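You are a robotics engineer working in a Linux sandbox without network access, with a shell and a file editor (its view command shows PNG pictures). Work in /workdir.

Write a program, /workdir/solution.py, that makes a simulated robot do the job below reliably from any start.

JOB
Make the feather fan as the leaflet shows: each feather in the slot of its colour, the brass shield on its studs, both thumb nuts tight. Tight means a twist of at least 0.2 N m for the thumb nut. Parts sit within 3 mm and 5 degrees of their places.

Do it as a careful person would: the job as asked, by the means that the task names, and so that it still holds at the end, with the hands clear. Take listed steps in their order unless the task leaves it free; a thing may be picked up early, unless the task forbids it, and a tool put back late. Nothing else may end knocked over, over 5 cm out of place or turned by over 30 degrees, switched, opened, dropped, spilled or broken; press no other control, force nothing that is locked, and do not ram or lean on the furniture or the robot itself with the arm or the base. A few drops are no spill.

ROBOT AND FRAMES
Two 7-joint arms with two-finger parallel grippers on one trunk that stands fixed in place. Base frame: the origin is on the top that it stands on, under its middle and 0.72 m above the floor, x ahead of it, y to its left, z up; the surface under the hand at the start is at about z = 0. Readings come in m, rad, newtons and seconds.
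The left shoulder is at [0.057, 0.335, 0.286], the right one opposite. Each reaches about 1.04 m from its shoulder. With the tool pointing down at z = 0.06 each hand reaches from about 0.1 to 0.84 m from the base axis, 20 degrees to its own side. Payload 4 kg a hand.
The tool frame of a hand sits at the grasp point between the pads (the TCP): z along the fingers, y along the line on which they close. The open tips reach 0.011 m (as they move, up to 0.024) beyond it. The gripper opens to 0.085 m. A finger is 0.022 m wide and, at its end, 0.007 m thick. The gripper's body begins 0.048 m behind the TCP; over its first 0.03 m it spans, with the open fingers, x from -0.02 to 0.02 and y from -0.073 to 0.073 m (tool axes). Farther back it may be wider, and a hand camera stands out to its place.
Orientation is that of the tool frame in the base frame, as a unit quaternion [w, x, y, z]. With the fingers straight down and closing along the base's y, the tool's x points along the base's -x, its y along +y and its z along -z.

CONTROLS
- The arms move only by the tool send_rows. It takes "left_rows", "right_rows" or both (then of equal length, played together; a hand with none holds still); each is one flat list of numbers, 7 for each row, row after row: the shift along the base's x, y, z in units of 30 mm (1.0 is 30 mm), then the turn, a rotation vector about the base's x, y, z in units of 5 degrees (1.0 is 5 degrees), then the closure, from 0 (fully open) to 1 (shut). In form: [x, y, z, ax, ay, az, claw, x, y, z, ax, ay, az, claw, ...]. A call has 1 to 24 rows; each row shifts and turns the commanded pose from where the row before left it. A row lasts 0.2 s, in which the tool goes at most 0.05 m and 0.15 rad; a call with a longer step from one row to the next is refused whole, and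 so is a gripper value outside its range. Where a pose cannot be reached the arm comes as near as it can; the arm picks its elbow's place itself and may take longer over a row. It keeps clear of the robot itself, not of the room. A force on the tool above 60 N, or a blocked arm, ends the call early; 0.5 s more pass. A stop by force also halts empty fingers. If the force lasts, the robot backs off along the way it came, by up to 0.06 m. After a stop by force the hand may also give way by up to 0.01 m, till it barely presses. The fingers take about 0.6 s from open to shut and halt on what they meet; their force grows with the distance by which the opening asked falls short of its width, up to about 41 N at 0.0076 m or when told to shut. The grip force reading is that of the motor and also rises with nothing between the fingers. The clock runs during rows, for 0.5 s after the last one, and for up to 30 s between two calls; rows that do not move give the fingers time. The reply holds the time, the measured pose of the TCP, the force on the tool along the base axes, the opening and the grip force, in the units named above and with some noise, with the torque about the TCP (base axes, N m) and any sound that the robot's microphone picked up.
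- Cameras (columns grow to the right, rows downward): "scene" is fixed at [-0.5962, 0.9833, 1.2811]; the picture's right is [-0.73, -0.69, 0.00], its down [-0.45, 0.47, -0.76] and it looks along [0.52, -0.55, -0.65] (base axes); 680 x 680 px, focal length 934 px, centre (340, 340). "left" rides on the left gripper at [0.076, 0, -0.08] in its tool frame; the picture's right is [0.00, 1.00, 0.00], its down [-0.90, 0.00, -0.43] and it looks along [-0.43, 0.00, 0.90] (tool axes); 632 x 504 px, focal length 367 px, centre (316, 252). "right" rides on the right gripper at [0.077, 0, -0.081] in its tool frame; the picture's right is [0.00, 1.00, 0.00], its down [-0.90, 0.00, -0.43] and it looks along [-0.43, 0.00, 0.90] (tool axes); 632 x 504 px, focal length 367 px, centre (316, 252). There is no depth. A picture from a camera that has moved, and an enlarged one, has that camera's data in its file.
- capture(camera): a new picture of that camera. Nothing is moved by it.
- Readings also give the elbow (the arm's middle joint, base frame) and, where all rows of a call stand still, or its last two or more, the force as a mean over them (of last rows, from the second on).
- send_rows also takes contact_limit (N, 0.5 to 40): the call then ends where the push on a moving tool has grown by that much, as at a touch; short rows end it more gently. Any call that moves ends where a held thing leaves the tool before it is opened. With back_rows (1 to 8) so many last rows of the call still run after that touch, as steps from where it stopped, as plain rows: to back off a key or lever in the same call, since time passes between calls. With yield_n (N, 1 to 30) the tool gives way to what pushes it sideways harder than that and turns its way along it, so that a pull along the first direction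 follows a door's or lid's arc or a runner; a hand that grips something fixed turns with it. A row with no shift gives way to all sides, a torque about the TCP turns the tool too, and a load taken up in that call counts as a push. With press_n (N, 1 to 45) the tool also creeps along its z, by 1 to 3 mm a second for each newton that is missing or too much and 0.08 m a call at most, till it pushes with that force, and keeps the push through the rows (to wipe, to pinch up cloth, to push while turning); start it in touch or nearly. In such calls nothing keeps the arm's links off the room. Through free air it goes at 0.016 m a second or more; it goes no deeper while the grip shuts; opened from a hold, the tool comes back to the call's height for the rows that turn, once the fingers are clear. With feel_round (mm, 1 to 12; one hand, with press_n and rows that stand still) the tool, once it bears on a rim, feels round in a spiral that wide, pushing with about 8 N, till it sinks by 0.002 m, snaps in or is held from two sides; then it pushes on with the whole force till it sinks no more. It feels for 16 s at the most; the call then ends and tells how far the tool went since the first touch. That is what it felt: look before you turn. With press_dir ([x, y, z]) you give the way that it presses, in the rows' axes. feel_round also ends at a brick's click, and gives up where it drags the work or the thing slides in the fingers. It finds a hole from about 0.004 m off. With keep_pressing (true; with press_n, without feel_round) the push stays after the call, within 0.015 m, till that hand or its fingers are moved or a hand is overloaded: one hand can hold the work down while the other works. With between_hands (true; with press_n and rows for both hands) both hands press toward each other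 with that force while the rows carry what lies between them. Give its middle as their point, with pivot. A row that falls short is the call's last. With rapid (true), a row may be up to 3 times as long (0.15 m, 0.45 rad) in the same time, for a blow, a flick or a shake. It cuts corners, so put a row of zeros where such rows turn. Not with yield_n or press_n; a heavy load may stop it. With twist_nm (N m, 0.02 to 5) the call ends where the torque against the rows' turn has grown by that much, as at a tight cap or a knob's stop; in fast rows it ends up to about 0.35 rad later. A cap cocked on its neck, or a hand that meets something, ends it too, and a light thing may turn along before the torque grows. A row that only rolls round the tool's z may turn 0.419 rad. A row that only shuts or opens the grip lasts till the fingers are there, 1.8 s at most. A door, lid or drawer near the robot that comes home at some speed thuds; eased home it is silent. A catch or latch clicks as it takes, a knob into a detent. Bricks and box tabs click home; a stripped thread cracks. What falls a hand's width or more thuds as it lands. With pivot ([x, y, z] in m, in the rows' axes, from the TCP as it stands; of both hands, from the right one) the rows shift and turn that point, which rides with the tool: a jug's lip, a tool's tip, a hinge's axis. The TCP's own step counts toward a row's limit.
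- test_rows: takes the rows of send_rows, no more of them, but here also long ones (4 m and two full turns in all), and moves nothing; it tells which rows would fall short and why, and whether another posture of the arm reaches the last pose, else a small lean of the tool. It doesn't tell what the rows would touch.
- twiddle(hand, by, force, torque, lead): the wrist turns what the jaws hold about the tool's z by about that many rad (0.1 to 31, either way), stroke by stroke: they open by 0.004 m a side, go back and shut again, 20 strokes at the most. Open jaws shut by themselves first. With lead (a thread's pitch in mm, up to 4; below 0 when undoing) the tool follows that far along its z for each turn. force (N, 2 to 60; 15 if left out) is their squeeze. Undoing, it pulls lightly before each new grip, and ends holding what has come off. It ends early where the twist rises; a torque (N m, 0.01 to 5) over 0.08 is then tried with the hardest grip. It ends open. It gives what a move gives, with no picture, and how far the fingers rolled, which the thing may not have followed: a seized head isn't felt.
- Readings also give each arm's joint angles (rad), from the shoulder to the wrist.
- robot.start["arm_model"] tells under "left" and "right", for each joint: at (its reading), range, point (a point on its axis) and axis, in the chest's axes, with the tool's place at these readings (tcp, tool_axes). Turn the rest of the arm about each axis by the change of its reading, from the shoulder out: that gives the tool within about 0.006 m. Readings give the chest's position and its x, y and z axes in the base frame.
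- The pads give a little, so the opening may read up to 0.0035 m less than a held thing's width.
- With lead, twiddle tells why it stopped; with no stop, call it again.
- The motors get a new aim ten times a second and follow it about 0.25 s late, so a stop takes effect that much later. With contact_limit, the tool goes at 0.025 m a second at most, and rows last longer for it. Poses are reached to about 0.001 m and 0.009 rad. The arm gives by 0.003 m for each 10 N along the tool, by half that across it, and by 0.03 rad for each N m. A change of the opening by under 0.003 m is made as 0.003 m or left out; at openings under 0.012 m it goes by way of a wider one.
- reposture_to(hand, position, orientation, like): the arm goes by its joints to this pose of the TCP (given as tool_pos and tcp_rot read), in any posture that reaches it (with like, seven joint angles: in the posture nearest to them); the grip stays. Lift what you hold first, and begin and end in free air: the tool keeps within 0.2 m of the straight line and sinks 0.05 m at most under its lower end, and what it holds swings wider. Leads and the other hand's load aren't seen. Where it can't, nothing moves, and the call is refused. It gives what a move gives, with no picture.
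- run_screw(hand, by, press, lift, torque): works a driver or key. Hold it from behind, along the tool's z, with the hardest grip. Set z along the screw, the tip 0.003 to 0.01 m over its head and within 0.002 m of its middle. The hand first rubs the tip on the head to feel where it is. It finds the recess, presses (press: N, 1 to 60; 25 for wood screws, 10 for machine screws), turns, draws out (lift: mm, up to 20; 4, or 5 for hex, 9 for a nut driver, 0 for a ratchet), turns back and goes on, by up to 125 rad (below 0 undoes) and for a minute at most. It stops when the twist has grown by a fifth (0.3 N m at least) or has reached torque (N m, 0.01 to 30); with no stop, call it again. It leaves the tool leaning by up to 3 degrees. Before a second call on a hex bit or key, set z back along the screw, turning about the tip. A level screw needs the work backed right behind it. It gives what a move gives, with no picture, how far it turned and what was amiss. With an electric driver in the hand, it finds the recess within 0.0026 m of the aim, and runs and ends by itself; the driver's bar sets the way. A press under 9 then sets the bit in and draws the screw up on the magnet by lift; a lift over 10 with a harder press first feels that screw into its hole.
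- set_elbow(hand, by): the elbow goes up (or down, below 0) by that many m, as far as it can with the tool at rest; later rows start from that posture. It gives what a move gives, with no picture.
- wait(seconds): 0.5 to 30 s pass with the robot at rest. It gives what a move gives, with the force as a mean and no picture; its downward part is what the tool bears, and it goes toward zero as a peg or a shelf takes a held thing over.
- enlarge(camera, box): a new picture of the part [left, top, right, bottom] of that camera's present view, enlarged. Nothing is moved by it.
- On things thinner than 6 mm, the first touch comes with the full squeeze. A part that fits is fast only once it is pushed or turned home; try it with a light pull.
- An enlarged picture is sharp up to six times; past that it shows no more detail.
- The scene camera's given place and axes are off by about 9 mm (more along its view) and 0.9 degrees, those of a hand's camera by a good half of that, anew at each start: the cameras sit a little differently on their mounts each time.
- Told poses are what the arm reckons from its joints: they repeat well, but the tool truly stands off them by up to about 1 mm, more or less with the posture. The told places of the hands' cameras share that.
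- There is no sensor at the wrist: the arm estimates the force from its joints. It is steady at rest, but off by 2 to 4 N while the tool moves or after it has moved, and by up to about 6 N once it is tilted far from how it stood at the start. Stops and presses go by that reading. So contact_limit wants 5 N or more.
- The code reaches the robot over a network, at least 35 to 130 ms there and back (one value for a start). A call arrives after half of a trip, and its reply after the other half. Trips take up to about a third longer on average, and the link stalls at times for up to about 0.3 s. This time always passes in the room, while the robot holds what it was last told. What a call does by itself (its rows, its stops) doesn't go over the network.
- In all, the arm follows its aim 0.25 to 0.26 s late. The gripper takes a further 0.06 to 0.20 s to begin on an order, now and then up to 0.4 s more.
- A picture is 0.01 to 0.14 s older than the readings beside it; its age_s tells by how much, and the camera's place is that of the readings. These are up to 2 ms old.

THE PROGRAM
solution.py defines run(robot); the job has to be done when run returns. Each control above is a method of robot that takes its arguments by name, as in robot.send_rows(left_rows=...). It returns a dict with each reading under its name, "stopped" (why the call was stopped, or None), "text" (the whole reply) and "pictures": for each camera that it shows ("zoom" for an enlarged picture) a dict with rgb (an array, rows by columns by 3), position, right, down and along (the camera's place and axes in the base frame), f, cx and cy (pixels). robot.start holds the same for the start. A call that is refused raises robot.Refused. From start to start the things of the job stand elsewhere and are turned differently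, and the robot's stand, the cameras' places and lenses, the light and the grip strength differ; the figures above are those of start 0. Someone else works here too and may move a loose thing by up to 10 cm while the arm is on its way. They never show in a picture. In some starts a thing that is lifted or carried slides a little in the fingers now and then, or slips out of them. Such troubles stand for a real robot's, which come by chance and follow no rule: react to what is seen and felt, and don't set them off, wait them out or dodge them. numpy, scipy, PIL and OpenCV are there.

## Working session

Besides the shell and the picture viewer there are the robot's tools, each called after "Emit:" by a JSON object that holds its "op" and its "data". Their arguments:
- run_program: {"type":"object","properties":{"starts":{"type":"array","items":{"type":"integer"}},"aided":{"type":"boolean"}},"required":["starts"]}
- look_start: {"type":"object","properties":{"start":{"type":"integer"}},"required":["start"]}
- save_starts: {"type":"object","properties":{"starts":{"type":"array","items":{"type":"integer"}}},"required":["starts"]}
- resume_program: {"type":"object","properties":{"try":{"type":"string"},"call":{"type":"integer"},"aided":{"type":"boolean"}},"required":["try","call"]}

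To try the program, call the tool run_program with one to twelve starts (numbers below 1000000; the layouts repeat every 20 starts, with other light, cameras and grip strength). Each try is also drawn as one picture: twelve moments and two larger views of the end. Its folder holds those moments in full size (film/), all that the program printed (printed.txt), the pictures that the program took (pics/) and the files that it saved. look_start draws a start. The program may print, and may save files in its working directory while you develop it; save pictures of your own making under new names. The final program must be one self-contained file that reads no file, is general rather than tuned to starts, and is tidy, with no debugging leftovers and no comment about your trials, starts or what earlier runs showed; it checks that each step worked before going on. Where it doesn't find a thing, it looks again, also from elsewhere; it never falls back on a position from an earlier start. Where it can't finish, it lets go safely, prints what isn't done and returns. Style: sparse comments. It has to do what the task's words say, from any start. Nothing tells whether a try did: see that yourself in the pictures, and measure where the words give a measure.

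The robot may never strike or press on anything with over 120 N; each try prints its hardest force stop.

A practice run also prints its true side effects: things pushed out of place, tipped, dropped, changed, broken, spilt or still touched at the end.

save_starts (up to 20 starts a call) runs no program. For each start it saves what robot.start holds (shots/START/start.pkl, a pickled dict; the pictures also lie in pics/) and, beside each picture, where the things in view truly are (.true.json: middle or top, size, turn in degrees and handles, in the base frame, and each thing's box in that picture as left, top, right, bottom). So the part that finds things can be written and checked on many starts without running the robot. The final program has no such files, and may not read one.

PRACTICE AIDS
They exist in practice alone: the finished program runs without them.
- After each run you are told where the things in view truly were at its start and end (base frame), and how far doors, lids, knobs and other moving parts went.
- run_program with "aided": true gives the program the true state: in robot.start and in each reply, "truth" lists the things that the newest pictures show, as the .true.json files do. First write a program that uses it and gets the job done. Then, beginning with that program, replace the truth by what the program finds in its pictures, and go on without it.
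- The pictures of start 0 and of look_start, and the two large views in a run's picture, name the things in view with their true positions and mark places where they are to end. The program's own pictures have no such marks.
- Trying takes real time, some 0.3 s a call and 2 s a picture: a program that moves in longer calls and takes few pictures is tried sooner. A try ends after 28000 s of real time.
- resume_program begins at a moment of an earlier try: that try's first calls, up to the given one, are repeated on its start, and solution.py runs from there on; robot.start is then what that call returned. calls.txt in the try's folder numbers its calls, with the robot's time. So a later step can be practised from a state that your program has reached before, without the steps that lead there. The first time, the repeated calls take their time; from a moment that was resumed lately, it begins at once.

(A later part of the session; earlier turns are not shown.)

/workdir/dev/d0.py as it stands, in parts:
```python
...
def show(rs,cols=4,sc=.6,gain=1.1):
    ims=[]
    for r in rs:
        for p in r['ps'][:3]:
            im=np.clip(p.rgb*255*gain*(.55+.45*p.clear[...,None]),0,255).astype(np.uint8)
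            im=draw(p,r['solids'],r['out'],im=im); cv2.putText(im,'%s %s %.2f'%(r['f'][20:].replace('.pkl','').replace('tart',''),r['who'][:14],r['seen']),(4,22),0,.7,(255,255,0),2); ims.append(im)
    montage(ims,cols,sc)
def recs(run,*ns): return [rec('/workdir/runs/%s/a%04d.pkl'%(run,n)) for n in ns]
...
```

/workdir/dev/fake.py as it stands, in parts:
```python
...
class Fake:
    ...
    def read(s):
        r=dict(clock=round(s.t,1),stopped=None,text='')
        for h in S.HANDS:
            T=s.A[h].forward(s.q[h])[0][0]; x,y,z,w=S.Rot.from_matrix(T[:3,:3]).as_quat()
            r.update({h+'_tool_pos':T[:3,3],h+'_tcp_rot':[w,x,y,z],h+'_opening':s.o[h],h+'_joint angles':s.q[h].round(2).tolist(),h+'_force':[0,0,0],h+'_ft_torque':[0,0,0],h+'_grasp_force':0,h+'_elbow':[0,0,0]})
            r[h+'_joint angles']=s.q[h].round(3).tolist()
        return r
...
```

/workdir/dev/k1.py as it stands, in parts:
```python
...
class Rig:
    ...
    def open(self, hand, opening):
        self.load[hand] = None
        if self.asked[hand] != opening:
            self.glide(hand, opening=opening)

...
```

```bash
cd /workdir/dev; cat v1.py v2.py j0.py
```

```text
# ---- seeing

BINS = 121
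# hue, its tolerance, and the least saturation
PAINTS = dict(red=(3, 11, .4), brown=(26, 6, .5), brass=(42, 8, .35), yellow=(51, 9, .35), green=(128, 22, .3),
              blue=(220, 20, .3), wood=(33, 8, .2))


def likeness(rgb, paint):
    hsv = cv2.cvtColor(np.float32(rgb).reshape(1, -1, 3), cv2.COLOR_RGB2HSV).reshape(rgb.shape)
    hue, saturation, value = np.moveaxis(hsv, -1, 0)
    if paint == 'dark':
        return np.clip(1.6 - 7 * value, 0, 1)
    if paint in ('white', 'grey'):
        return np.clip(1.8 - 6 * saturation, 0, 1) * np.clip(6 * value - .6, 0, 1)
    middle, tolerance, least = PAINTS[paint]
    off = ((hue - middle + 180) % 360 - 180) / tolerance
    like = np.exp(-off ** 4) * np.clip(.5 + 4 * (saturation - least), 0, 1)
    if paint == 'brass':
        glare = np.clip(6 * value - 3.4, 0, 1) * np.clip(3 * value - 2.3 + 8 * (rgb[..., 1] - rgb[..., 2]), 0, 1)
        return np.maximum(like, glare)
    return like


def colour_cast(rgb):
    pixels = rgb[::4, ::4].reshape(-1, 3).astype(float)
    tint = np.log(pixels[(pixels.min(1) > 30) & (pixels.max(1) < 250)])
    tint -= tint.mean(1, keepdims=True)
    grey = np.zeros(3)
    for reach in (.3, .2, .12, .08, .06, .06):
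        grey = np.median(tint[norm(tint - grey, axis=1) < reach], 0)
    return np.exp(grey)


class Solid:
    """A convex piece of a part, or a flat mark on it that is seen from the side it faces."""

    def __init__(self, points, paint=None, facing=None):
        self.points, self.paint, self.facing = np.reshape(points, (-1, 3)), paint, facing
        self.planes = None if facing is not None else np.unique(ConvexHull(self.points).equations.round(7), axis=0)

    def hides(self, eye, points):
        height = self.planes[:, :3] @ eye + self.planes[:, 3] + .0002
        slope = (points - eye) @ self.planes[:, :3].T
        cross = -height / np.where(np.abs(slope) < 1e-12, 1e-12, slope)
        return np.where(slope < 0, cross, 0).max(1) < np.where(slope >= 0, cross, 1).min(1)


def lathe(*profile):
    return np.array([[r * np.cos(a), r * np.sin(a), z] for r, z in profile for a in np.arange(24) * np.pi / 12])


def ring(radius, z=0., n=8):
    return lathe((radius, z))[::24 // n]


def box(xs, ys, zs):
    return np.array(list(product(xs, ys, zs)))


def mark(T, points, paint):
    return Solid(apply(T, points), paint, T[:3, 2])


def facets(points, paint):
    """A convex solid as its flat faces, so that the creases between them count as edges."""
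    return [Solid(points[np.abs(points @ plane[:3] + plane[3]) < 1e-6], paint, plane[:3]) for plane in Solid(points).planes]


class Picture:
    def __init__(self, data, hand, mount, cast):
        self.hand = hand
        self.rgb = cv2.GaussianBlur(np.float32(data['rgb'] / cast / 255), None, .7)
        self.told = frame(Rot.from_matrix(np.c_[data['right'], data['down'], data['along']]).as_matrix(), data['position'])
        self.pose, self.f, self.centre = self.told @ mount, data['f'], np.array([data['cx'], data['cy']]) - .5
        self.clear = np.pad(np.ones(np.array(self.rgb.shape[:2]) - 6, np.uint8), 3)
        self.maps = {}

    def hide(self, solids, pose):
        for solid in solids:
            points = apply(pose, solid.points)
            if apply(inv(self.pose), points)[:, 2].min() > .005:
                cv2.fillConvexPoly(self.clear, cv2.convexHull(np.int32(self.project(points).round())), 0)
        self.maps = {}
        return self

    def map(self, paint):
        if paint not in self.maps:
            like = likeness(self.rgb, paint)
            if paint == 'white':
                value = self.rgb.mean(2)
                around = cv2.medianBlur(np.uint8(200 * value), 2 * int(self.f / 9) + 1) / 200
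                like = like * np.clip(4 * (value / (around + .02) - 1), 0, 1)
            self.maps[paint] = cv2.GaussianBlur(np.float32(like), None, 1.2) * self.clear
        return self.maps[paint]

    def pixels(self, points):
        u, v = np.moveaxis(self.project(points) + .5, -1, 0)
        return np.clip(v, 0, self.clear.shape[0] - 1).astype(int), np.clip(u, 0, self.clear.shape[1] - 1).astype(int)

    def project(self, points):
        local = (points - self.pose[:3, 3]) @ self.pose[:3, :3]
        return self.f * local[..., :2] / np.maximum(local[..., 2:], 1e-3) + self.centre

    def outline(self, solids, pose):
        """Points on the visible edges of the solids, their outward normals in the picture, and their solids."""
        eye, found = apply(inv(pose), self.pose[:3, 3]), []
        for index, solid in enumerate(solids):
            if solid.facing is None or unit(eye - solid.points.mean(0)) @ solid.facing > .15:
                pixels = self.project(apply(pose, solid.points))
                hull = cv2.convexHull(np.float32(pixels), returnPoints=False)[:, 0]
                hull = np.r_[hull, hull[0]]
                sides = np.diff(pixels[hull], axis=0)
                way = np.r_[0, np.cumsum(norm(sides, axis=1))]
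                n = int(np.clip(way[-1] / 7, 10, 80))
                stops = (np.arange(n) + .5) / n * way[-1]
                points = np.stack([np.interp(stops, way, axis) for axis in solid.points[hull].T], 1)
                normals = unit(sides[np.searchsorted(way, stops) - 1]) @ [[0, -1], [1, 0]]
                found.append(np.c_[points, normals, np.full(n, index)])
        found = np.vstack(found + [np.zeros((0, 6))])
        points = apply(pose, found[:, :3])
        seen = self.clear[self.pixels(points)] > 0
        for index, solid in enumerate(solids):
            if solid.facing is None:
                seen &= ~solid.hides(eye, found[:, :3]) | (found[:, 5] == index)
        return points[seen], found[seen, 3:5], found[seen, 5].astype(int)

    def edges(self, points, normals, reach, paints):
        """How much like the edge of a thing of that paint each place across the outline looks."""
        across = normals[:, None] * (reach[:, None] * np.linspace(-1, 1, BINS))[..., None]
        line = np.float32(self.project(points)[:, None] + across)
        along = np.float32(normals[:, None, ::-1] * [-1, 1])
        rgb = sum(cv2.remap(self.rgb, line + k * along, None, cv2.INTER_LINEAR, borderMode=cv2.BORDER_REPLICATE)
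                  for k in (-3, -1.5, 0, 1.5, 3)) / 5
        smooth = gaussian_filter1d(rgb, 3, axis=1, mode='nearest')
        step = 8 * norm(gaussian_filter1d(rgb, 3, axis=1, order=1, mode='nearest'), axis=2) / (smooth.mean(2) + .15)
        step /= step.max(1, keepdims=True) + .06
        inside = smooth[:, np.maximum(np.arange(BINS) - 9, 0)]
        for paint in set(paints) - {None}:
            step[paints == paint] *= .3 + .7 * likeness(inside[paints == paint], paint)
        return step


def align(pictures, solids, pose, spread, pivot=None, trust=.3):
    """Fits a part's outline to the pictures. spread tells how far it may be off, along and about the axes of
    the pivot, in mm and degrees. Gives its pose and how well its outline was seen, from 0 to 1."""
    pivot = pose if pivot is None else pivot
    spread = np.array(spread) * np.repeat([.001, np.pi / 180], 3)
    moved = lambda change: pivot @ nudge(change * spread) @ inv(pivot) @ pose
    paints, random = np.array([solid.paint for solid in solids]), np.random.default_rng(0)
    mean, scatter = np.zeros(6), np.eye(6)
    for _ in range(4):
        here, tables, slopes = moved(mean), [], []
        for picture in pictures:
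            points, normals, owner = picture.outline(solids, here)
            if len(points):
                steps = [picture.project(apply(moved(mean + d) @ inv(here), points)) for d in .01 * np.eye(6)]
                slope = ((np.array(steps) - picture.project(points)) * normals).sum(2).T * 100
                reach = np.maximum(3 * np.sqrt(((slope @ scatter) * slope).sum(1)), 9)
                tables.append(picture.edges(points, normals, reach, paints[owner]))
                slopes.append(slope / reach[:, None] * (BINS // 2))
        if not tables:
            return pose, 0.
        table, slope, origin = np.pad(np.vstack(tables), ((0, 0), (1, 1))), np.vstack(slopes), mean
        rows = np.arange(len(table))
        read = lambda change: table[rows, np.clip((change - origin) @ slope.T + BINS / 2 + 1, 0, BINS + 1).astype(int)]
        wide = scatter
        for n in (3000, 600, 400, 300, 300):
            trials = np.vstack([mean, random.multivariate_normal(mean, scatter, n)])
            score = trust * read(trials).sum(1) - (trials ** 2).sum(1) / 2
            best = trials[np.argsort(-score)[:30]]
            mean, scatter = best[:15].mean(0), 1.5 * np.cov(best.T) + .02 * scatter
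        scatter = 2 * scatter + .06 * wide
    return moved(mean), read(mean).sum() / (len(rows) + 8)


def share(pictures, points, paint):
    """How much of the paint the pictures show at each set of points."""
    pixels = [picture.pixels(points) for picture in pictures]
    shown = sum(picture.map(paint)[at].mean(-1) for picture, at in zip(pictures, pixels))
    return shown / np.maximum(sum(picture.clear[at].mean(-1) for picture, at in zip(pictures, pixels)), min(len(pictures), 1.5))


def rate(pictures, probes, poses):
    """probes: (points, paint, weight) with the paint that a part shows there, or for a weight below 0 does not."""
    scores = []
    for T in np.array_split(np.float32(poses), len(poses) // 20000 + 1):
        scores.append(sum(weight * share(pictures, points @ T[:, :3, :3].transpose(0, 2, 1) + T[:, None, :3, 3], paint)
                          for points, paint, weight in probes))
    return np.hstack(scores)


def spots(pictures, paint, size, area, heights, n, pitch):
    """The n points of a grid over the area (two corners) that show a patch of the paint, no larger than size."""
    grid = np.stack(np.meshgrid(*[np.arange(a, b, pitch) for a, b in zip(*area)], heights), -1).reshape(-1, 1, 3)
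    score = share(pictures, np.float32(grid), paint)
    grid, score = grid[score > .2], score[score > .2]
    return grid[np.argsort(share(pictures, np.float32(grid + ring(size)), paint) - score)[:n], 0]


def spread_out(places, turns, anchor):
    """Poses that have each of the turns and bring the anchor to each of the places."""
    poses = np.tile(np.array(turns), (len(places), 1, 1, 1))
    poses[..., :3, 3] = places[:, None] - poses[..., :3, :3] @ anchor
    return poses.reshape(-1, 4, 4)


def search(pictures, probes, poses, spread, n):
    """The n best places for a part, with their scores, starting from many poses."""
    random, found = np.random.default_rng(0), []
    spread, middle = np.array(spread) * np.repeat([.001, np.pi / 180], 3), probes[0][0].mean(0)
    ends = np.c_[probes[0][0][[0, -1]], np.ones(2)].T
    apart = lambda a, b: norm((a - b)[..., :3, :] @ ends, axis=-2).max(-1) > .015
    poses = poses[np.argsort(-rate(pictures, probes, poses))] if len(poses) else poses
    while len(poses) and len(found) < 2 * n + 4:
        best, poses = poses[0], poses[apart(poses, poses[0])]
        for scale in .8 ** np.arange(8):
            change = random.normal(0, scale * spread, (200, 6)) * (np.arange(200) > 0)[:, None]
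            trials = np.tile(np.eye(4), (200, 1, 1))
            trials[:, :3, :3] = Rot.from_rotvec(change[:, 3:]).as_matrix()
            trials[:, :3, 3] = change[:, :3] + middle - trials[:, :3, :3] @ middle
            scores = rate(pictures, probes, best @ trials)
            best = best @ trials[scores.argmax()]
        found.append((scores.max(), best))
    found.sort(key=lambda entry: -entry[0])
    return [(score, T) for i, (score, T) in enumerate(found) if all(apart(T, better) for _, better in found[:i])][:n]


# ---- how the parts look

def fingers(opening):
    return [Solid(box(*b)) for b in hand_boxes(opening)[:10] + [-.0007, .0007]]


def vane_edge(colour, margin=0.):
    t, half = np.array([(0, 2.5), (.25, 10), (.4, 14), (.55, 16.2), (.67, 16.6), (.8, 15), (.9, 12), (.97, 8), (1, 3)]).T
    return np.array([[0, side * (h / 1000 + margin), z] for side in (-1, 1)
                     for h, z in zip(half, .028 + t * (LENGTH[colour] - .028))])


COLLAR_AXIS = np.linspace((0, 0, .007), (0, 0, .022), 3)


def feather_probes(colour):
    edge, outside, collar = vane_edge(colour), vane_edge(colour, .006), COLLAR_AXIS
    return [(np.vstack([collar[:1], edge[[1, 10, 2, 11, 3, 12, 4, 13, 6, 15]] * [1, .55, 1]]), colour, .6), (collar, colour, .4),
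            (np.r_[outside[1:8:2], outside[10:17:2], [[0, 0, LENGTH[colour] + .007]]], colour, -.5),
            (np.r_[ring(.012, .012, 4), ring(.012, .03, 4)][1::2], colour, -.3), (-collar[:2], 'white', .2)]


DOTS = [mark(on_arch(x - .007, angle, .0752), lathe((.0032, 0)), colour) for x, row in ROWS for angle, colour in row.items()]
DOT_CENTRES = np.array([dot.points.mean(0) for dot in DOTS])
MOUTH = box((-.0032, .0032), (-.0042, .0042), [0])
ARCH_MARKS = DOTS + [mark(on_arch(x, angle), MOUTH, 'dark') for x, row in ROWS for angle in row]
FOOT_PROBES = [(np.array([m.points.mean(0) for m in ARCH_MARKS if m.paint == paint]), paint, weight)
               for paint, weight in dict(green=.2, blue=.2, yellow=.2, red=.2, dark=.2).items()]
FOOT_PROBES += [(points + [.014, 0, 0], paint, -weight) for points, paint, weight in FOOT_PROBES]
HOLE_MARKS = [mark(np.eye(4), MOUTH, None), mark(np.eye(4), box((-.0128, .0128), (-.021, .021), [0]), 'wood')]

STUD_LOOK = [Solid(lathe((.003, 0), (.003, .015), (.0023, .016)) + stud, 'brass') for stud in STUDS]

TANG_FACES = facets(np.vstack([box((-.00253, .00253), (-.00353, .00353), (.0039 - TANG, .003)),
                               box((-.0011, .0011), (-.0019, .0019), [-TANG])]), 'grey')
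COLLAR = {c: Solid(lathe((.004, .0024), (.006, .0045), (.006, .0255), (.0028, .03)), c) for c in LENGTH}
VANE = {c: Solid(np.vstack([vane_edge(c) + side * .0004 * X for side in (-1, 1)]), c) for c in LENGTH}


def feather_look(colour):
    return TANG_FACES + [COLLAR[colour], COLLAR[colour], VANE[colour]]


SHIELD_LOOK = [Solid(box((-.0197, .032), (-.082, .082), (0, .0025)), 'brass'),
               Solid([[x, .0463 * np.cos(a), .0026 + .0463 * np.sin(a)] for x in (.029, .032)
                      for a in np.linspace(0, np.pi, 17)], 'brass'),
               Solid(lathe((.009, .009), (.009, .019), (.0063, .022)), 'brass')]
SHIELD_LOOK += [mark(shift(-.006, y, .0025), lathe((.0037, 0)), None) for y in STUDS[:, 1]]
SHIELD_PROBES = [(box((-.015, .005, .024), (-.077, -.04, .04, .077), [.0025]), 'brass', 1),
                 (box([-.026], (-.07, -.03, .03, .07), [0]), 'brass', -.3), (box([.039], (-.07, .07), [0]), 'brass', -.2),
                 (box((-.01, .02), (-.089, .089), [0]), 'brass', -.3), (box([-.006], STUDS[:, 1], [.002]), 'brass', -.2)]
NUT_LOOK = [Solid(lathe((.0123, 0), (.0128, -.001), (.0128, -.008), (.0123, -.009)), 'brass'),
            mark(np.eye(4), lathe((.0123, 0)), 'brass'), mark(np.eye(4), lathe((.0033, 0)), 'dark')]
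NUT_PROBES = [(ring(.008), 'brass', .7), (np.zeros((1, 3)), 'dark', .3), (ring(.021, -.004), 'brass', -.6)]
YAWS = [turn(Z, a) for a in range(0, 360, 4)]


def find_foot(pictures, area):
    blue = FOOT_PROBES[1][0][0]
    poses = spread_out(spots(pictures, 'blue', .008, area, [blue[2]], 600, .002), YAWS, blue)
    return search(pictures, FOOT_PROBES, poses, (1.5, 1.5, 1.5, 0, 0, 2), 1)


def find_standing(pictures, area, colour):
    probes = [(np.linspace((0, 0, .008), (0, 0, .024), 3), colour, .7), (ring(.0095), 'wood', .3), (ring(.012, .02), colour, -.4)]
    poses = spread_out(spots(pictures, colour, .012, area, [RACK + .018], 3000, .002), [np.eye(4)], .018 * Z)
    return search(pictures, probes, poses, (1, 1, 0, 0, 0, 0), 4)


def find_feather(pictures, area, colour):
    turns = [yaw @ turn(Y, lean) @ turn(Z, roll) for yaw in YAWS[::2]
             for lean, roll in ((55, 0), (75, 0), (90, 0), (110, 0), (75, 90), (95, 90))]
    places = spots(pictures, colour, .025, area, BOARD + np.array([.003, .025, .05, .08]), 600, .005)
    poses = spread_out(places, turns, .65 * LENGTH[colour] * Z)
    return search(pictures, feather_probes(colour), poses[poses[:, 2, 3] > 0], (3, 3, 4, 3, 4, 10), 6)


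def find_shield(pictures, area):
    places = spots(pictures, 'brass', .04, area, BOARD + np.array([.0025, .0105, .025]), 2000, .006)
    return search(pictures, SHIELD_PROBES, spread_out(places, YAWS, np.array([0, .04, .0025])), (3, 3, 2, 2, 2, 2), 2)


def find_nuts(pictures, area):
    places = spots(pictures, 'brass', .022, area, NUT_HEIGHT + np.array([0, BOARD, MARBLE]), 6000, .0025)
    return search(pictures, NUT_PROBES, spread_out(places, [np.eye(4)], .008 * X), (1, 1, 1, 0, 0, 0), 4)


Brass = namedtuple('Brass', 'name number shape look find width rest')
SHIELD = Brass('shield', 1, SHIELD_SHAPE, SHIELD_LOOK, find_shield, .018, shift(z=.001))
NUT = Brass('thumb nut', 2, NUT_SHAPE, NUT_LOOK, find_nuts, .0254, shift(z=NUT_HEIGHT + .001))


def viewpoint(target, heading, tilt, distance):
    return shift(*target) @ pointing(heading, tilt) @ frame(CAMERA[:3, :3]) @ shift(z=-distance) @ inv(CAMERA)


def around(point, reach):
    return point[:2] - reach, point[:2] + reach


class Cameras:
    """The hands' cameras; mount is how far each truly sits off its told place."""

    def __init__(self, rig):
        self.rig, self.mount, self.cast = rig, dict.fromkeys(HANDS, np.eye(4)), {}

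    def take(self, hand, at, size, masks=10):
        robot, tool = self.rig.robot, self.rig.pose(hand)
        lens = robot.start['pictures'][hand]
        whole, local = np.array(lens['rgb'].shape[1::-1]), apply(inv(tool @ CAMERA @ self.mount[hand]), at)
        half = whole / 2 * max(lens['f'] * size / abs(local[2]) / whole[0], 1 / 6)
        if half[0] < .45 * whole[0]:
            middle = np.clip(lens['f'] * local[:2] / local[2] + [lens['cx'], lens['cy']], half, whole - half)
            reply = robot.enlarge(camera=hand, box=np.r_[middle - half, middle + half].astype(int).tolist())
        else:
            reply = robot.capture(camera=hand)
        data, = reply['pictures'].values()
        if hand not in self.cast:
            self.cast[hand] = colour_cast(data['rgb'])
        return Picture(data, hand, self.mount[hand], self.cast[hand]).hide(fingers(self.rig.opening(hand))[:masks], tool)

    def calibrate(self, hand, sightings, foot):
        """Fits the camera's mount and the foot's place to pictures of the coloured dots from several sides."""
        moved = lambda v: foot @ nudge([*v[6:8], 0, 0, 0, v[8]])

        def errors(v):
            for picture, _ in sightings:
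                picture.pose = picture.told @ nudge(v)
            off = [(picture.project(apply(moved(v), DOT_CENTRES)) - dots) / picture.f for picture, dots in sightings]
            return np.r_[250 * np.ravel(off), 30 * v[:3], 20 * v[3:6]]

        best = least_squares(errors, np.zeros(9), x_scale=.01)
        if len(sightings) < 3 or best.fun.std() > .5:
            raise Mishap(f'the {hand} camera has no good views of the foot')
        self.mount[hand] = nudge(best.x)
        return moved(best.x)


# ---- the order of the moves

class Planner:
    """Finds which feather goes where next, with which hand and grasp. The feathers keep the way they face;
    one that no hand can carry straight to its slot rests in an empty rack hole and is taken anew."""

    def __init__(self, rig, fixed, parked):
        self.rig, self.parked, self.large = rig, parked, fixed[fixed[:, 3] > .02]
        self.fixed = np.vstack([fixed] + [rig.body(h, parked[h])[:6] for h in HANDS])
        self.gap, self.reach = cache(self.gap), cache(self.reach)

    def gap(self, socket, grasp, opening, other, colour):
        off, over, home, back = feather_path(socket.pose, feather_grasp(*grasp))
        if other is None:
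            world = self.fixed
        elif other is socket:
            vane = placed(socket.pose, FEATHER[colour][FEATHER[colour][:, 2] > .04])
            return hand_gap(home, .0116, vane, BOARD)[0] + .001
        elif norm(other.pose[:3, 3] - socket.pose[:3, 3]) > .25:
            return 1
        else:
            world = placed(other.feather_pose(), FEATHER[colour])
        return min(hand_gap([home, back, off], opening, world, BOARD).min(),
                   hand_gap([over, (over + home) / 2], .012, world, BOARD).min())

    def reach(self, socket, grasp, hand):
        world = np.vstack([self.large, self.rig.body(OTHER[hand], self.parked[OTHER[hand]])])
        return self.rig.postures(hand, feather_path(socket.pose, feather_grasp(*grasp)), world)[1].max(initial=0)

    def best_grasp(self, source, target, filled):
        others = [(None, None)] + [(s, c) for s, c in filled.items() if s is not source]
        best = np.inf, None
        for rank, grasp in enumerate(GRASPS):
            if rank * .01 > best[0]:
                break
            gap = self.gap(source, grasp, 0, source, filled[source])
            for socket, opening in ((source, GRASP_OPENING), (target, RELEASE_OPENING)):
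                for other, colour in others:
                    if gap > -.002:
                        gap = min(gap, self.gap(socket, grasp, opening, other, colour))
            for hand in HANDS:
                grade = min(1, (gap + .002) / .004)
                for socket in (source, target):
                    if grade > 0:
                        grade = min(grade, self.reach(socket, grasp, hand))
                if grade > 0:
                    best = min(best, (rank * .01 + 8 * (1 - grade) ** 2, (hand, grasp)))
        return best

    def plan(self, holes, row, slots):
        order = count()
        heap, seen = [(0, 0, 0, {s: s.holds for s in holes + slots if s.holds}, [], ())], set()
        while heap:
            guess, _, cost, filled, moves, legs = heappop(heap)
            if len(legs) > 1:
                source, target = legs[:2]
                extra, way = self.best_grasp(source, target, filled)
                if way:
                    filled = {target if s is source else s: colour for s, colour in filled.items()}
                    heappush(heap, (guess + extra, -next(order), cost + extra, filled, moves + [legs[:2] + way], legs[1:]))
            elif frozenset(filled.items()) not in seen:
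                seen.add(frozenset(filled.items()))
                empty = [s for s in row if s not in filled]
                if not empty:
                    return moves
                for source, slot in product(holes, empty):
                    if filled.get(source) == slot.colour:
                        for legs in [(source, slot)] + [(source, rest, slot) for rest in holes if rest not in filled]:
                            paid = cost + len(legs) - 1
                            heappush(heap, (paid + 1.1 * len(empty), -next(order), paid, filled, moves, legs))
        raise Mishap('no way to bring the remaining feathers to their slots')
```

```bash
cd /workdir/dev; cat log.py meas.py e20.py d0.py st.py att.py; ls ../runs | tail -30
```

```text
# ======== dev only
import pickle, time, sys, os, traceback
np.set_printoptions(precision=1, suppress=True, linewidth=220)
LOG=open('log.txt','w',buffering=1); T0=time.time(); DEV=dict(n=0,truth=[],job=None,calls=0)
def clock(): return DEV['job'].rig.state['clock'] if DEV['job'] else 0
def log(*a): print('%6.1f'%clock(),*a,file=LOG)
def vec(T): return np.r_[T[:3,3]*1000,np.degrees(Rot.from_matrix(T[:3,:3]).as_rotvec())]
def callers():
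    f=sys._getframe(2); out=[]
    while f and len(out)<2:
        if not f.f_code.co_name.startswith(('<','w_')): out.append(f.f_code.co_name)
        f=f.f_back
    return '<'.join(out)
_align=align
def align(pictures,solids,pose,spread,pivot=None,trust=.3):
    out,seen=_align(pictures,solids,pose,spread,pivot,trust); who=callers(); DEV['n']+=1
    P=pose if pivot is None else pivot
    log('   align %d'%DEV['n'],who,'%.2f'%seen,vec(inv(P)@out@inv(pose)@P))
    ps=[dict(jpg=cv2.imencode('.jpg',np.uint8(np.clip(p.rgb*220,0,255)),[1,96])[1],clear=cv2.imencode('.png',p.clear)[1],pose=p.pose,told=p.told,f=p.f,centre=p.centre,hand=p.hand) for p in pictures]
    pickle.dump(dict(ps=ps,solids=[(s.points,s.paint,s.facing) for s in solids],pose=pose,spread=spread,pivot=pivot,out=out,seen=seen,who=who,truth=DEV['truth']),open('a%04d.pkl'%DEV['n'],'wb'))
    return out,seen
_search=search
def search(pictures,probes,poses,spread,n):
    r=_search(pictures,probes,poses,spread,n); log('   search',callers(),probes[0][1],[('%.2f'%s,*vec(T)[:3].round().astype(int).tolist()) for s,T in r]); return r
_share=share
def share(pictures,points,paint):
    r=_share(pictures,points,paint)
    if np.ndim(r)==0: log('   share %.2f'%r,paint)
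    return r
class Spy:
    def __init__(s,r): s.r=r; s.start=r.start; s.Refused=r.Refused
    def __getattr__(s,name):
        def w_call(**k):
            DEV['calls']+=1
            try: r=getattr(s.r,name)(**k)
            except s.r.Refused as e:
                log('   REFUSED',name,e,np.round(k.get('like',0),2).tolist(),DEV['job'].rig.joints(k['hand']).round(2).tolist() if 'hand' in k else ''); raise
            if r.get('pictures') and r.get('truth'): DEV['truth']=r['truth']
            if r.get('stopped'):
                h=k.get('hand') or ('left' if 'left_rows' in k else 'right')
                log('   stop',{a:b for a,b in k.items() if a in('contact_limit','twist_nm','feel_round')},r['stopped'][:90],'F',r[h+'_force'],'o',r[h+'_opening'])
            return r
        return w_call
def wrap(cls,name,before=None,after=None):
    f=getattr(cls,name)
    def w_f(self,*a,**k):
        if before: before(self,*a,**k)
        try: r=f(self,*a,**k)
        except Mishap as e:
            if not getattr(e,'told',0): e.told=1; log('MISHAP',name,e,[self.rig.opening(h) for h in HANDS] if hasattr(self,'rig') else '')
            raise
        if after: after(self,r,*a,**k)
        return r
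    setattr(cls,name,w_f)
def where(s): return s.angle if s.colour else (s.pose[:2,3]*1000).round().tolist()
def off_truth(colour,T):
    c=apply(T,[0,0,(LENGTH[colour]-TANG)/2]); ts=[t for t in DEV['truth'] if t['name']==colour+' feather']
    if not ts: return 'unseen'
    t=min(ts,key=lambda t:norm(t['centre']-c)); return 'true-est %s yaw %s tilt %s'%(T[:3,:3].T@(t['centre']-c)*1000,t.get('yaw'),t.get('tilt'))
def gr(G): z=G[:3,2]; return int(round(np.degrees(np.arctan2(z[1],z[0])))),int(round(np.degrees(np.arccos(-z[2]))))
wrap(Job,'transfer',lambda j,s,t,h,g:log('##',s.holds,where(s),'->',where(t),h,gr(g),'call',DEV['calls'],'real %d'%(time.time()-T0)))
wrap(Job,'sight_socket',None,lambda j,r,h,c,s:log('   held',off_truth(c,j.held(h)),'o',j.rig.opening(h)))
wrap(Job,'insert',None,lambda j,r,h,c,s:log('   IN u=%.1f'%((inv(r)@j.held(h))[2,3]*1000)))
wrap(Job,'deliver',None,lambda j,r,h,c,s,g:log('   DONE',off_truth(c,s.pose)))
wrap(Job,'survey',None,lambda j,r:log('SURVEY foot',vec(j.foot),[vec(j.cameras.mount[h]) for h in HANDS],[(s.holds,*where(s)) for s in j.holes],vec(j.holes[0].pose),{k:[vec(T) for T in v] for k,v in j.loose.items()}))
wrap(Job,'examine',None,lambda j,r,c,p:log('   examined',vec(r[0]),off_truth(c,r[0])))
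wrap(Job,'seize_feather',None,lambda j,r,h,c,p:log('   seized',h,gr(inv(j.rig.load[h].pose)),j.rig.opening(h),j.rig.state[h+'_grasp_force']))
wrap(Job,'fetch',None,lambda j,r,k,*a:log('   fetched',k.name,r[0],gr(r[1]),j.rig.opening(r[0])))
wrap(Job,'sight_nut',None,lambda j,r,h,a:log('   nut gap %.1f'%(r*1000),[(t['centre'],t.get('yaw'),t.get('tilt')) for t in DEV['truth'] if 'nut' in t['name'] and norm(t['centre'][:2]-a[:2,3])<.03]))
wrap(Job,'feel_round',None,lambda j,r,h:log('   felt',vec(j.held(h))))
for nm in 'recover pick_up adopt let_go set_down follow_foot fit_shield start_nut tighten fill'.split():
    wrap(Job,nm,lambda j,*a,nm=nm:log('#',nm,'call',DEV['calls'],'real %d'%(time.time()-T0)))
for nm in 'draw sight_collar go'.split(): wrap(Job,nm)
_route=Rig.route
def w_route(self,hand,goal,world):
    r=_route(self,hand,goal,world)
    if self.load[hand] or r is None:
        qs=None if r is None else np.vstack([self.joints(hand),r])
        if r is None: log('   route',hand,None); return r
        P=np.vstack([self.arms[hand].forward(np.linspace(a,b,12))[0][:,:3,3] for a,b in zip(qs,qs[1:])])
        log('   route',hand,len(r),'%.2f m'%norm(np.diff(P,axis=0),axis=1).sum(),'%.1f rad'%np.abs(np.diff(qs,axis=0)).max(1).sum(),'x %.2f-%.2f z<%.2f'%(P[:,0].min(),P[:,0].max(),P[:,2].max()),'q6 %.1f %.1f'%(qs[0,5],qs[-1,5]))
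    return r
Rig.route=w_route
_init=Job.__init__
def w_init(self,robot): _init(self,robot); DEV['job']=self
Job.__init__=w_init
_run=run
def final(robot):
    j=DEV['job']; truth={}
    for cam in ('scene',)+HANDS:
        for t in robot.capture(camera=cam).get('truth') or []: truth[t['name'],tuple(t['centre'])]=t
    DEV['truth']=list(truth.values())
    for s in j.slots: log('END',s.angle,s.colour,off_truth(s.colour,s.pose))
    log('END',[(t['name'],t['centre'],t.get('yaw'),t.get('tilt')) for t in truth.values() if 'feather' not in t['name'] or 'leaflet' in t['name']])
def run(robot):
    log(os.getcwd()); robot=Spy(robot)
    try: (globals().get('experiment') or _run)(robot); final(robot)
    except Exception: log(traceback.format_exc()); print(traceback.format_exc()[-400:])
    log('real %d'%(time.time()-T0))
START=int(os.getcwd().split('_start')[-1]) if '_start' in os.getcwd() else 0
def measure(job):
    rig,(hand,axis,_)=job.rig,job.stud; off,*stroke=path=job.stroke(axis)
    job.go(hand,path,.034); rig.glide(hand,shift(z=.015)@stroke[0],stroke[0],step=.01)
    at=lambda h:level(axis,NUT_SEAT+.001)@nut_grasp(h,.0075)
    def rd(tag):
        rig.send(hand,[np.zeros(6)]*4); y=[t.get('yaw') for t in (rig.robot.capture(camera=hand).get('truth') or []) if 'nut' in t['name'] and norm(t['centre'][:2]-axis[:2,3])<.03]
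        log('   M',tag,'tz %.3f'%rig.state[hand+'_ft_torque'][2],'F',rig.state[hand+'_force'],'g',rig.state[hand+'_grasp_force'],'head %.2f'%np.degrees(np.arctan2(*rig.pose(hand)[1::-1,1])),y)
    for o in (.034,0):
        rig.glide(hand,at(40),opening=.034); rig.glide(hand,at(30)); rig.glide(hand,opening=o); rd('o%.3f 30'%o)
        for h in (28,25,20,10): rig.glide(hand,at(h)); rd('o%.3f %d'%(o,h))
    rig.glide(hand,stroke[0],opening=.034); rig.glide(hand,shift(z=.015)@stroke[0],off,step=.01)
def pack(p): return dict(jpg=cv2.imencode('.jpg',np.uint8(np.clip(p.rgb*220,0,255)),[1,96])[1],clear=cv2.imencode('.png',p.clear)[1],pose=p.pose,told=p.told,f=p.f,centre=p.centre,hand=p.hand)
def pair(j,hand,colour,socket):
    ps=[j.cameras.take(hand,apply(j.held(hand),-.003*Z),.075,masks=2),j.cameras.take(OTHER[hand],apply(j.held(hand),.04*Z),.2)]
    DEV['n']+=1
    pickle.dump(dict(ps=[pack(p) for p in ps],solids=[],colour=colour,hand=hand,tool=j.rig.pose(hand),pose=j.held(hand),opening=j.rig.opening(hand),truth=DEV['truth'],foot=j.foot,standing=[(s.holds,s.feather_pose()) for s in j.standing()],seat=socket.pose),open('p%04d.pkl'%DEV['n'],'wb'))
    log('   pair',DEV['n'],off_truth(colour,j.held(hand)))
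wrap(Job,'insert',pair)
def experiment(robot):
    job=Job(robot); ok=job.persist(job.survey)
    if START<34:
        print('ok',ok and job.persist(job.fill,job.rows[0]) and job.persist(job.fill,job.rows[1])); return
    ok=ok and job.persist(job.fit_shield) and job.persist(job.start_nut,START%2) and job.persist(job.tighten)
    if ok: measure(job)
    job.persist(job.withdraw); print('ok',ok)
import os; os.environ['OMP_NUM_THREADS']='1';os.environ['OPENBLAS_NUM_THREADS']='1'
import pickle,glob,sys,time
def use(*fs):
    for f in fs: exec(compile(open('/workdir/dev/'+f).read(),f,'exec'),globals())
use('k1.py','w1.py')
np.set_printoptions(precision=3,suppress=True,linewidth=200)
def load(f): return pickle.load(open(f,'rb'))
def files(p): return sorted(glob.glob('/workdir/runs/'+p))
def montage(ims,cols,sc=1):
    ims=[cv2.resize(i,(int(632*sc),int(504*sc)),interpolation=cv2.INTER_AREA) for i in ims]
    while len(ims)%cols: ims.append(ims[0]*0)
    cv2.imwrite('/workdir/pics/m.png',np.vstack([np.hstack(ims[i:i+cols]) for i in range(0,len(ims),cols)])[...,::-1])
use('v1.py','v2.py')
from functools import cache
@cache
def cast_of(d,h):
    fs=sorted(glob.glob(d+'/shot_*survey_'+h+'.pkl')) or sorted(glob.glob(d+'/shot_*lying*.pkl'))
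    return colour_cast(load(fs[0])['pic']['rgb'])
def pic(f,mount=np.eye(4)):
    s=load(f); h=s['cam']; T=s['tool'][h]
    p=Picture(s['pic'],h,mount,cast_of(os.path.dirname(f),h)).hide(fingers(s['opening'][h]),T); p.s=s; p.tool=T; return p
def draw(p,solids,pose,col=(0,255,255),im=None,gain=1.4):
    im=np.clip(p.rgb*255*gain,0,255).astype(np.uint8) if im is None else im
    for u in p.project(p.outline(solids,pose)[0]): cv2.circle(im,tuple((u*16).astype(int)),20,col,-1,cv2.LINE_AA,4)
    return im
def vec(T): return np.r_[T[:3,3]*1000,np.degrees(Rot.from_matrix(T[:3,:3]).as_rotvec())]
def rec(f):
    r=load(f); ps=[]
    for d in r['ps']:
        p=Picture.__new__(Picture); p.rgb=np.float32(cv2.imdecode(d['jpg'],1))/220; p.clear=cv2.imdecode(d['clear'],0); p.maps={}
        for k in ('pose','told','f','centre','hand'): setattr(p,k,d[k])
        ps.append(p)
    r['ps']=ps; r['solids']=[Solid(*s) for s in r['solids']]; r['f']=f; return r
def show(rs,cols=4,sc=.6,gain=1.1):
    ims=[]
    for r in rs:
        for p in r['ps'][:3]:
            im=np.clip(p.rgb*255*gain*(.55+.45*p.clear[...,None]),0,255).astype(np.uint8)
            im=draw(p,r['solids'],r['out'],im=im); cv2.putText(im,'%s %s %.2f'%(r['f'][20:].replace('.pkl','').replace('tart',''),r['who'][:14],r['seen']),(4,22),0,.7,(255,255,0),2); ims.append(im)
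    montage(ims,cols,sc)
def recs(run,*ns): return [rec('/workdir/runs/%s/a%04d.pkl'%(run,n)) for n in ns]
import json
def survey_pics(run):
    """the six survey pictures of a run, with the mounts from its log"""
    import re
    line=[l for l in open('/workdir/runs/%s/log.txt'%run) if 'SURVEY' in l][0]
    ms=[np.array([float(v) for v in a.split(',')]) for a in re.findall(r'array\(\[([^\]]*)\]\)',line)[:2]]
    M={h:nudge(np.r_[m[:3]/1000,np.radians(m[3:])]) for h,m in zip(HANDS,ms)}; ps=[]; cast={}
    for f in [f for f in files(run+'/pics/*.png') if '000_' not in f][:6]:
        d=json.load(open(f[:-3]+'json')); d['rgb']=cv2.imread(f)[...,::-1]; h=f[:-4].split('_')[-1]
        cast.setdefault(h,colour_cast(d['rgb'])); p=Picture(d,h,M[h],cast[h]); p.hide(fingers(.085),p.told@inv(CAMERA)); ps.append(p)
    return ps
def hsv_at(p,pts):
    i=p.pixels(pts); ok=p.clear[i]>0
    if ok.sum()<len(pts)/2: return None
    return np.median(cv2.cvtColor(p.rgb[i][ok][None],cv2.COLOR_RGB2HSV)[0],0).round(2).tolist()
def zoomed(p,solids,pose,gain=1.1):
    im=np.clip(p.rgb*255*gain*(.55+.45*p.clear[...,None]),0,255).astype(np.uint8)
    return draw(p,solids,pose,im=im) if solids else im
import re,sys,glob,numpy as np
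np.set_printoptions(precision=1,suppress=True,linewidth=200)
V=lambda l:np.array([float(v) for v in re.search(r'\[([^\]]*)\]',l)[1].split()])
rows=[]
for f in sorted(glob.glob('../runs/%s_*/log.txt'%sys.argv[1])):
    L=[re.sub(' +',' ',l.strip()) for l in open(f)]; blocks=[]
    for l in L:
        if '##' in l or ' # ' in l: blocks.append([])
        if blocks: blocks[-1].append(l)
    for b in blocks:
        if '##' not in b[0] or not any('held' in l for l in b): continue
        i=[k for k,l in enumerate(b) if 'held' in l][0]; rf=[l for l in b[:i] if 'refit' in l]
        if len(rf)!=2: continue
        g=re.search(r'(left|right) \(([^)]*)\)',b[0]); c=V(rf[0])+V(rf[1]); so=V([l for l in b if 'sight_socket' in l][0])
        rows.append((g[1][0]+g[2],'rack' if '-> [' in b[0] else 'arch',f[-10:-8],c[[0,2,4]],so[:3],V(b[i]),sum('held' in l for l in b)))
for r in sorted(rows,key=lambda r:r[:3]): print(*r)
import re,sys,glob
for f in sorted(glob.glob('../runs/%s/log.txt'%sys.argv[1])):
    L=[re.sub(' +',' ',l.strip()) for l in open(f)]; blocks=[]
    for l in L:
        if '##' in l or ' # ' in l: blocks.append([])
        if blocks: blocks[-1].append(l)
    for b in blocks:
        n=sum('held true' in l for l in b)
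        if n>=int(sys.argv[2]):
            print(f[-15:-8],b[0][:70]); out=[]
            for l in b:
                if 'held true' in l: out.append('\n    '+l.split('true-est ')[1].replace('yaw ','').replace('tilt ',''))
                elif ' stop ' in l and ': ' in l and 'contact_limit' in l: out.append('|L%s r%s'%(re.search(r": (\d+)}",l)[1],(re.search(r'row (\d+)',l) or '??')[1]))
                elif 'insert<deliver' in l: out.append('|c'+l.split('align ')[1].replace('insert<deliver ',''))
                elif 'IN u' in l or 'MISHAP' in l or 'side' in l: out.append('|'+l.split(' ',1)[1][:70])
            print('    refits',[l.split('align ')[1].replace('refit<insert ','') for l in b if 'refit<insert' in l][:2],*out[:int(sys.argv[3])])
016_start8
016_start9
017_start1
017_start10
017_start11
017_start12
017_start14
017_start4
017_start5
017_start7
017_start8
017_start9
018_start1
018_start4
018_start5
018_start8
019_start21
019_start22
019_start23
019_start24
019_start25
019_start26
019_start27
019_start28
020_start30
020_start31
020_start32
020_start33
020_start34
020_start35
```

```bash
cd /workdir/dev; python att.py '020_*' 4 60 | cut -c1-260
```

```text
start30 586.9 ## white [379.0, -326.0] -> [379.0, -267.0] right (165, 30) call
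    refits ['95 0.37 [-0.8 -1. -0.6 -0.8 -0.2 0.7]', '96 0.32 [ 0.4 -0. 0. -0.3 0.4 0.3]'] 
    [-1.5 -1.5 -1.3] -90.0 1 o 0.0118 |L6 r6 |c98 0.26 [ 1.4 -0.1 0.4 -0.1 1. -0. ] 
    [ 0.7 -2.2 -1.3] -89.0 1 o 0.0118 |L6 r7 |c101 0.26 [ 0.9 0. 0.3 -0.2 0.9 0. ] 
    [ 1.2 -1.6 -0.8] -89.0 2 o 0.0118 |L6 r6 |c104 0.28 [-0. -0.1 0.3 -0.1 0.7 0. ] 
    [ 1.7 -2.5 -0.7] -89.0 2 o 0.0118 |L6 r7 |c107 0.29 [-0.2 0.3 0.3 -0. 0.2 0. ] 
    [ 0.6 -2.1 -1. ] -89.0 1 o 0.0118 |L6 r7 |c110 0.28 [-0.4 -0.2 0.5 -0. 0.5 -0.1] 
    [ 0.3 -1.8 -1.3] -89.0 1 o 0.0118 |L6 r6 |c113 0.26 [ 1.3 0.2 0.2 -0.2 0.8 0. ] 
    [ 0. -2. -0.7] -89.0 1 o 0.0118 |L6 r6 |c116 0.29 [-0.1 -0. 0.8 0.1 0.5 -0. ] 
    [ 0.7 -1.6 -1.7] -89.0 1 o 0.0118 |L6 r6 |c119 0.26 [ 1.7 0.3 0.2 -0.2 0.3 0.1] 
    [ 0.8 -1.9 -0.6] -89.0 2 o 0.0118 |L6 r6 |c122 0.29 [-0.8 -0.4 0.7 -0. 0.6 0. ] |MISHAP insert the white feather does not go in [0.0156, 0.0118]
start30 711.4 # pick_up call 428 real 988
    refits ['132 0.34 [-1.3 -1.4 -1.1 0.2 0.6 -0.6]', '133 0.26 [-0.5 0.3 0.5 -0.2 0.8 -0.3]'] 
    [ 0.4 -2.1 -0.5] -87.0 0 o 0.0118 |L6 r7 |c135 0.20 [-0.4 -0.3 0.1 -0.2 -1. 0.3] 
    [-1. -1.6 -0.5] -88.0 1 o 0.0118 |L6 r5 |c138 0.26 [-0.5 0.3 0.5 0. 2.3 0.3] 
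    [ 1.2 -2.4 -0.6] -88.0 1 o 0.0118 |L6 r8 |c141 0.20 [-1.1 -0.3 -0.4 0.4 -1.9 0. ] 
    [-2.9 -2. -1.7] -89.0 2 o 0.0118 |L6 r5 |c144 0.20 [ 3.2 -0.1 0.2 -0.2 1.2 0. ] 
    [ 0.5 -2.3 -1. ] -89.0 1 o 0.0118 |L6 r8 |c147 0.20 [-1.1 -0.1 -0.3 0.1 -0.8 -0.1] 
    [ 0.2 -2.8 -2.8] -89.0 3 o 0.0118 |L6 r4 |c150 0.26 [ 3.8 -0.5 0.6 -0.9 -3. -0. ] 
    [ 0.4 -1.4 -0.8] -89.0 1 o 0.0118 |L6 r5 |c153 0.28 [1.2 0.2 0.4 0.1 0.3 0.1] 
    [ 1.5 -1.9 -0.7] -89.0 2 o 0.0118 |L6 r6 |c156 0.27 [ 1.2 0.3 0.2 -0.1 0.6 0.1] 
    [ 2.8 -2.5 -0.3] -90.0 3 o 0.0118 |L6 r6 |c159 0.28 [-0.2 0.2 0.3 0.1 -0.4 0. ] |MISHAP insert the white feather does not go in [0.0156, 0.0118]
start30 934.3 ## blue [302.0, -357.0] -> [379.0, -267.0] right (165, 30) call 
    refits ['176 0.42 [-1.3 -0.2 -0.8 -0.6 -0.6 0.5]', '177 0.29 [ 0.4 -1.1 0.4 -0.2 0. 0.2]'] 
    [-1.1 -2.3 -1.5] -90.0 1 o 0.0118 |L6 r6 |c179 0.30 [ 1.7 0.5 -0.1 0.8 2.7 -0.4] 
    [ 4.3 -3.7 0.5] -89.0 3 o 0.0118 |L6 r8 |c182 0.32 [-0.3 0.3 -0.1 0.1 0.3 -0.1] 
    [ 3.5 -3.8 -0.4] -89.0 3 o 0.0118 |L6 r7 |c185 0.30 [-0.2 0.4 -0.1 0. -0. -0. ] 
    [ 4. -4. 0.9] -88.0 3 o 0.0118 |L6 r7 |c188 0.29 [ 0.4 0. -0.1 -0. 0.3 0. ] 
    [ 4.9 -3.7 0.2] -89.0 3 o 0.0118 |L6 r7 |c191 0.33 [-0.7 -0.1 -0.1 -0.1 0.1 -0.1] 
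    [ 3.7 -4. 0.4] -89.0 3 o 0.0118 |L6 r7 |c194 0.32 [-0.2 -0.1 0. -0.1 0. -0.1] 
    [ 4.1 -4.1 -0.1] -88.0 3 o 0.0118 |L6 r8 |c197 0.23 [-1.7 0.2 -0.1 -0.1 -0.1 -0. ] 
    [ 3.4 -3.9 -0.8] -88.0 3 o 0.0118 |L6 r6 |c200 0.29 [ 3. 0.6 -0.2 -0. -1. 0.1] 
    [ 5.4 -4. -0.2] -88.0 4 o 0.0118 |L6 r8 |c203 0.33 [ 0.6 -0.2 -0.2 0. -1.5 -0.1] |MISHAP insert the blue feather does not go in [0.0156, 0.0118]
start31 372.7 ## blue [298.0, -234.0] -> [379.0, 356.0] left (-165, 30) call 2
    refits ['66 0.40 [-1. 0.8 1.2 0.1 2.8 -0. ]', '67 0.36 [-0.1 -0.3 0.2 0.2 0.5 0.1]'] 
    [2.6 0.9 0.8] -90.0 0 o 0.0117 |L6 r7 |c69 0.30 [-0.4 -0.3 -0. -0.1 -0.1 -0.3] 
    [3.2 1. 0.1] -89.0 0 o 0.0117 |L7 r4 
    [3.7 1.6 0.1] -90.0 3 o 0.0117 |L7 r5 |L18 r4 
    [4.3 1.4 0.8] -89.0 4 o 0.012 |L6 r7 |c76 0.32 [-0.2 -0.3 -0.1 -0.4 -1.3 -0.3] 
    [ 1.6 0.4 -0.7] -89.0 1 o 0.012 |L6 r7 |c79 0.36 [ 0.2 0.1 -0.1 -0.2 0.2 -0.3] 
    [ 1.9 0.9 -0.5] -89.0 1 o 0.012 |L6 r7 |c82 0.36 [ 0.3 -0.3 -0.3 -0. 0.7 -0.1] 
    [2.3 1.3 0.2] -88.0 1 o 0.012 |L7 r6 |IN u=-0.2
```

```bash
cd /workdir/dev; cat > c17.py <<'E'
exec(open('d0.py').read())
show(recs('020_start30',96,97,98,100,177,178),3,.9)
E
python c17.py; grep -n "" ../runs/020_start30/log.txt | sed -n '/586.9/,/ 60[5-9]\./p' | cut -c1-220 | head -30; grep SURVEY ../runs/020_start3*/log.txt | cut -c1-250
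```

```text
227: 586.9    align 92 sight_collar<deliver 0.53 [ 0.1  0.1 -1.2 -0.   0.   0. ]
228: 586.9    share 1.00 yellow
229: 586.9    DONE true-est [-0.3 -4.3 -1.4] yaw -90.0 tilt 36
230: 586.9 ## white [379.0, -326.0] -> [379.0, -267.0] right (165, 30) call 327 real 835
231: 601.5    align 93 sight_collar<transfer 0.52 [1.6 0.1 0.2 0.  0.  0. ]
232: 601.5    share 0.33 white
233: 605.1    seized right (165, 30) 0.0118 26.9
../runs/020_start30/log.txt:  97.2 SURVEY foot [309.7  85.6   0.    0.    0.    0.4] [array([-4.8,  1.1, -2.1,  0.2,  0.1, -0.3]), array([-2.5, -0.1,  0.2, -0.3,  0.3, -0.7])] [('red', 299.0, 325.0), ('red', 298.0, 388.0), ('green', 378.0, 359.0), ('
../runs/020_start31/log.txt:  95.0 SURVEY foot [309.3  84.8   0.    0.    0.   -0.3] [array([ 2.1,  0.5, -3.4, -0. ,  0. ,  0.5]), array([ 2.3, -0.2, -4.6,  0.3, -0.4,  0.1])] [('red', 300.0, 326.0), ('red', 302.0, 388.0), ('green', 380.0, 357.0), ('
../runs/020_start32/log.txt:  96.5 SURVEY foot [309.4  84.7   0.    0.    0.    0. ] [array([ 7.8,  1.9,  8. ,  0.2, -0.1,  0. ]), array([ 1.6,  1.5,  1.1, -0. ,  0.3, -0.2])] [('red', 300.0, 327.0), ('red', 301.0, 390.0), ('green', 379.0, 357.0), ('
../runs/020_start33/log.txt:  96.3 SURVEY foot [310.2  85.2   0.    0.    0.   -0.1] [array([ 4.8, -0.5,  4.8,  0. , -0.1,  0. ]), array([1.3, 3.1, 4.7, 0.2, 0.3, 0.3])] [('red', 300.0, 327.0), ('red', 300.0, 391.0), ('green', 379.0, 359.0), ('green'
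../runs/020_start34/log.txt:  96.5 SURVEY foot [308.8  84.7   0.    0.    0.   -0.3] [array([ -4.5,  -1.9, -11.1,  -0.1,   0.2,   0.3]), array([ 3. , -0.1, -2.2,  0.2, -0.1,  0.3])] [('red', 302.0, 389.0), ('red', 302.0, 326.0), ('green', 379.0, 357.
../runs/020_start35/log.txt:  94.2 SURVEY foot [310.5  84.7   0.    0.    0.    0.8] [array([ 2.5, -1.2, -0.1,  0.4,  0.4,  0. ]), array([-3.2,  2.4, -7.8,  0.2,  0.4, -0. ])] [('red', 299.0, 325.0), ('red', 299.0, 387.0), ('green', 379.0, 359.0), ('
```

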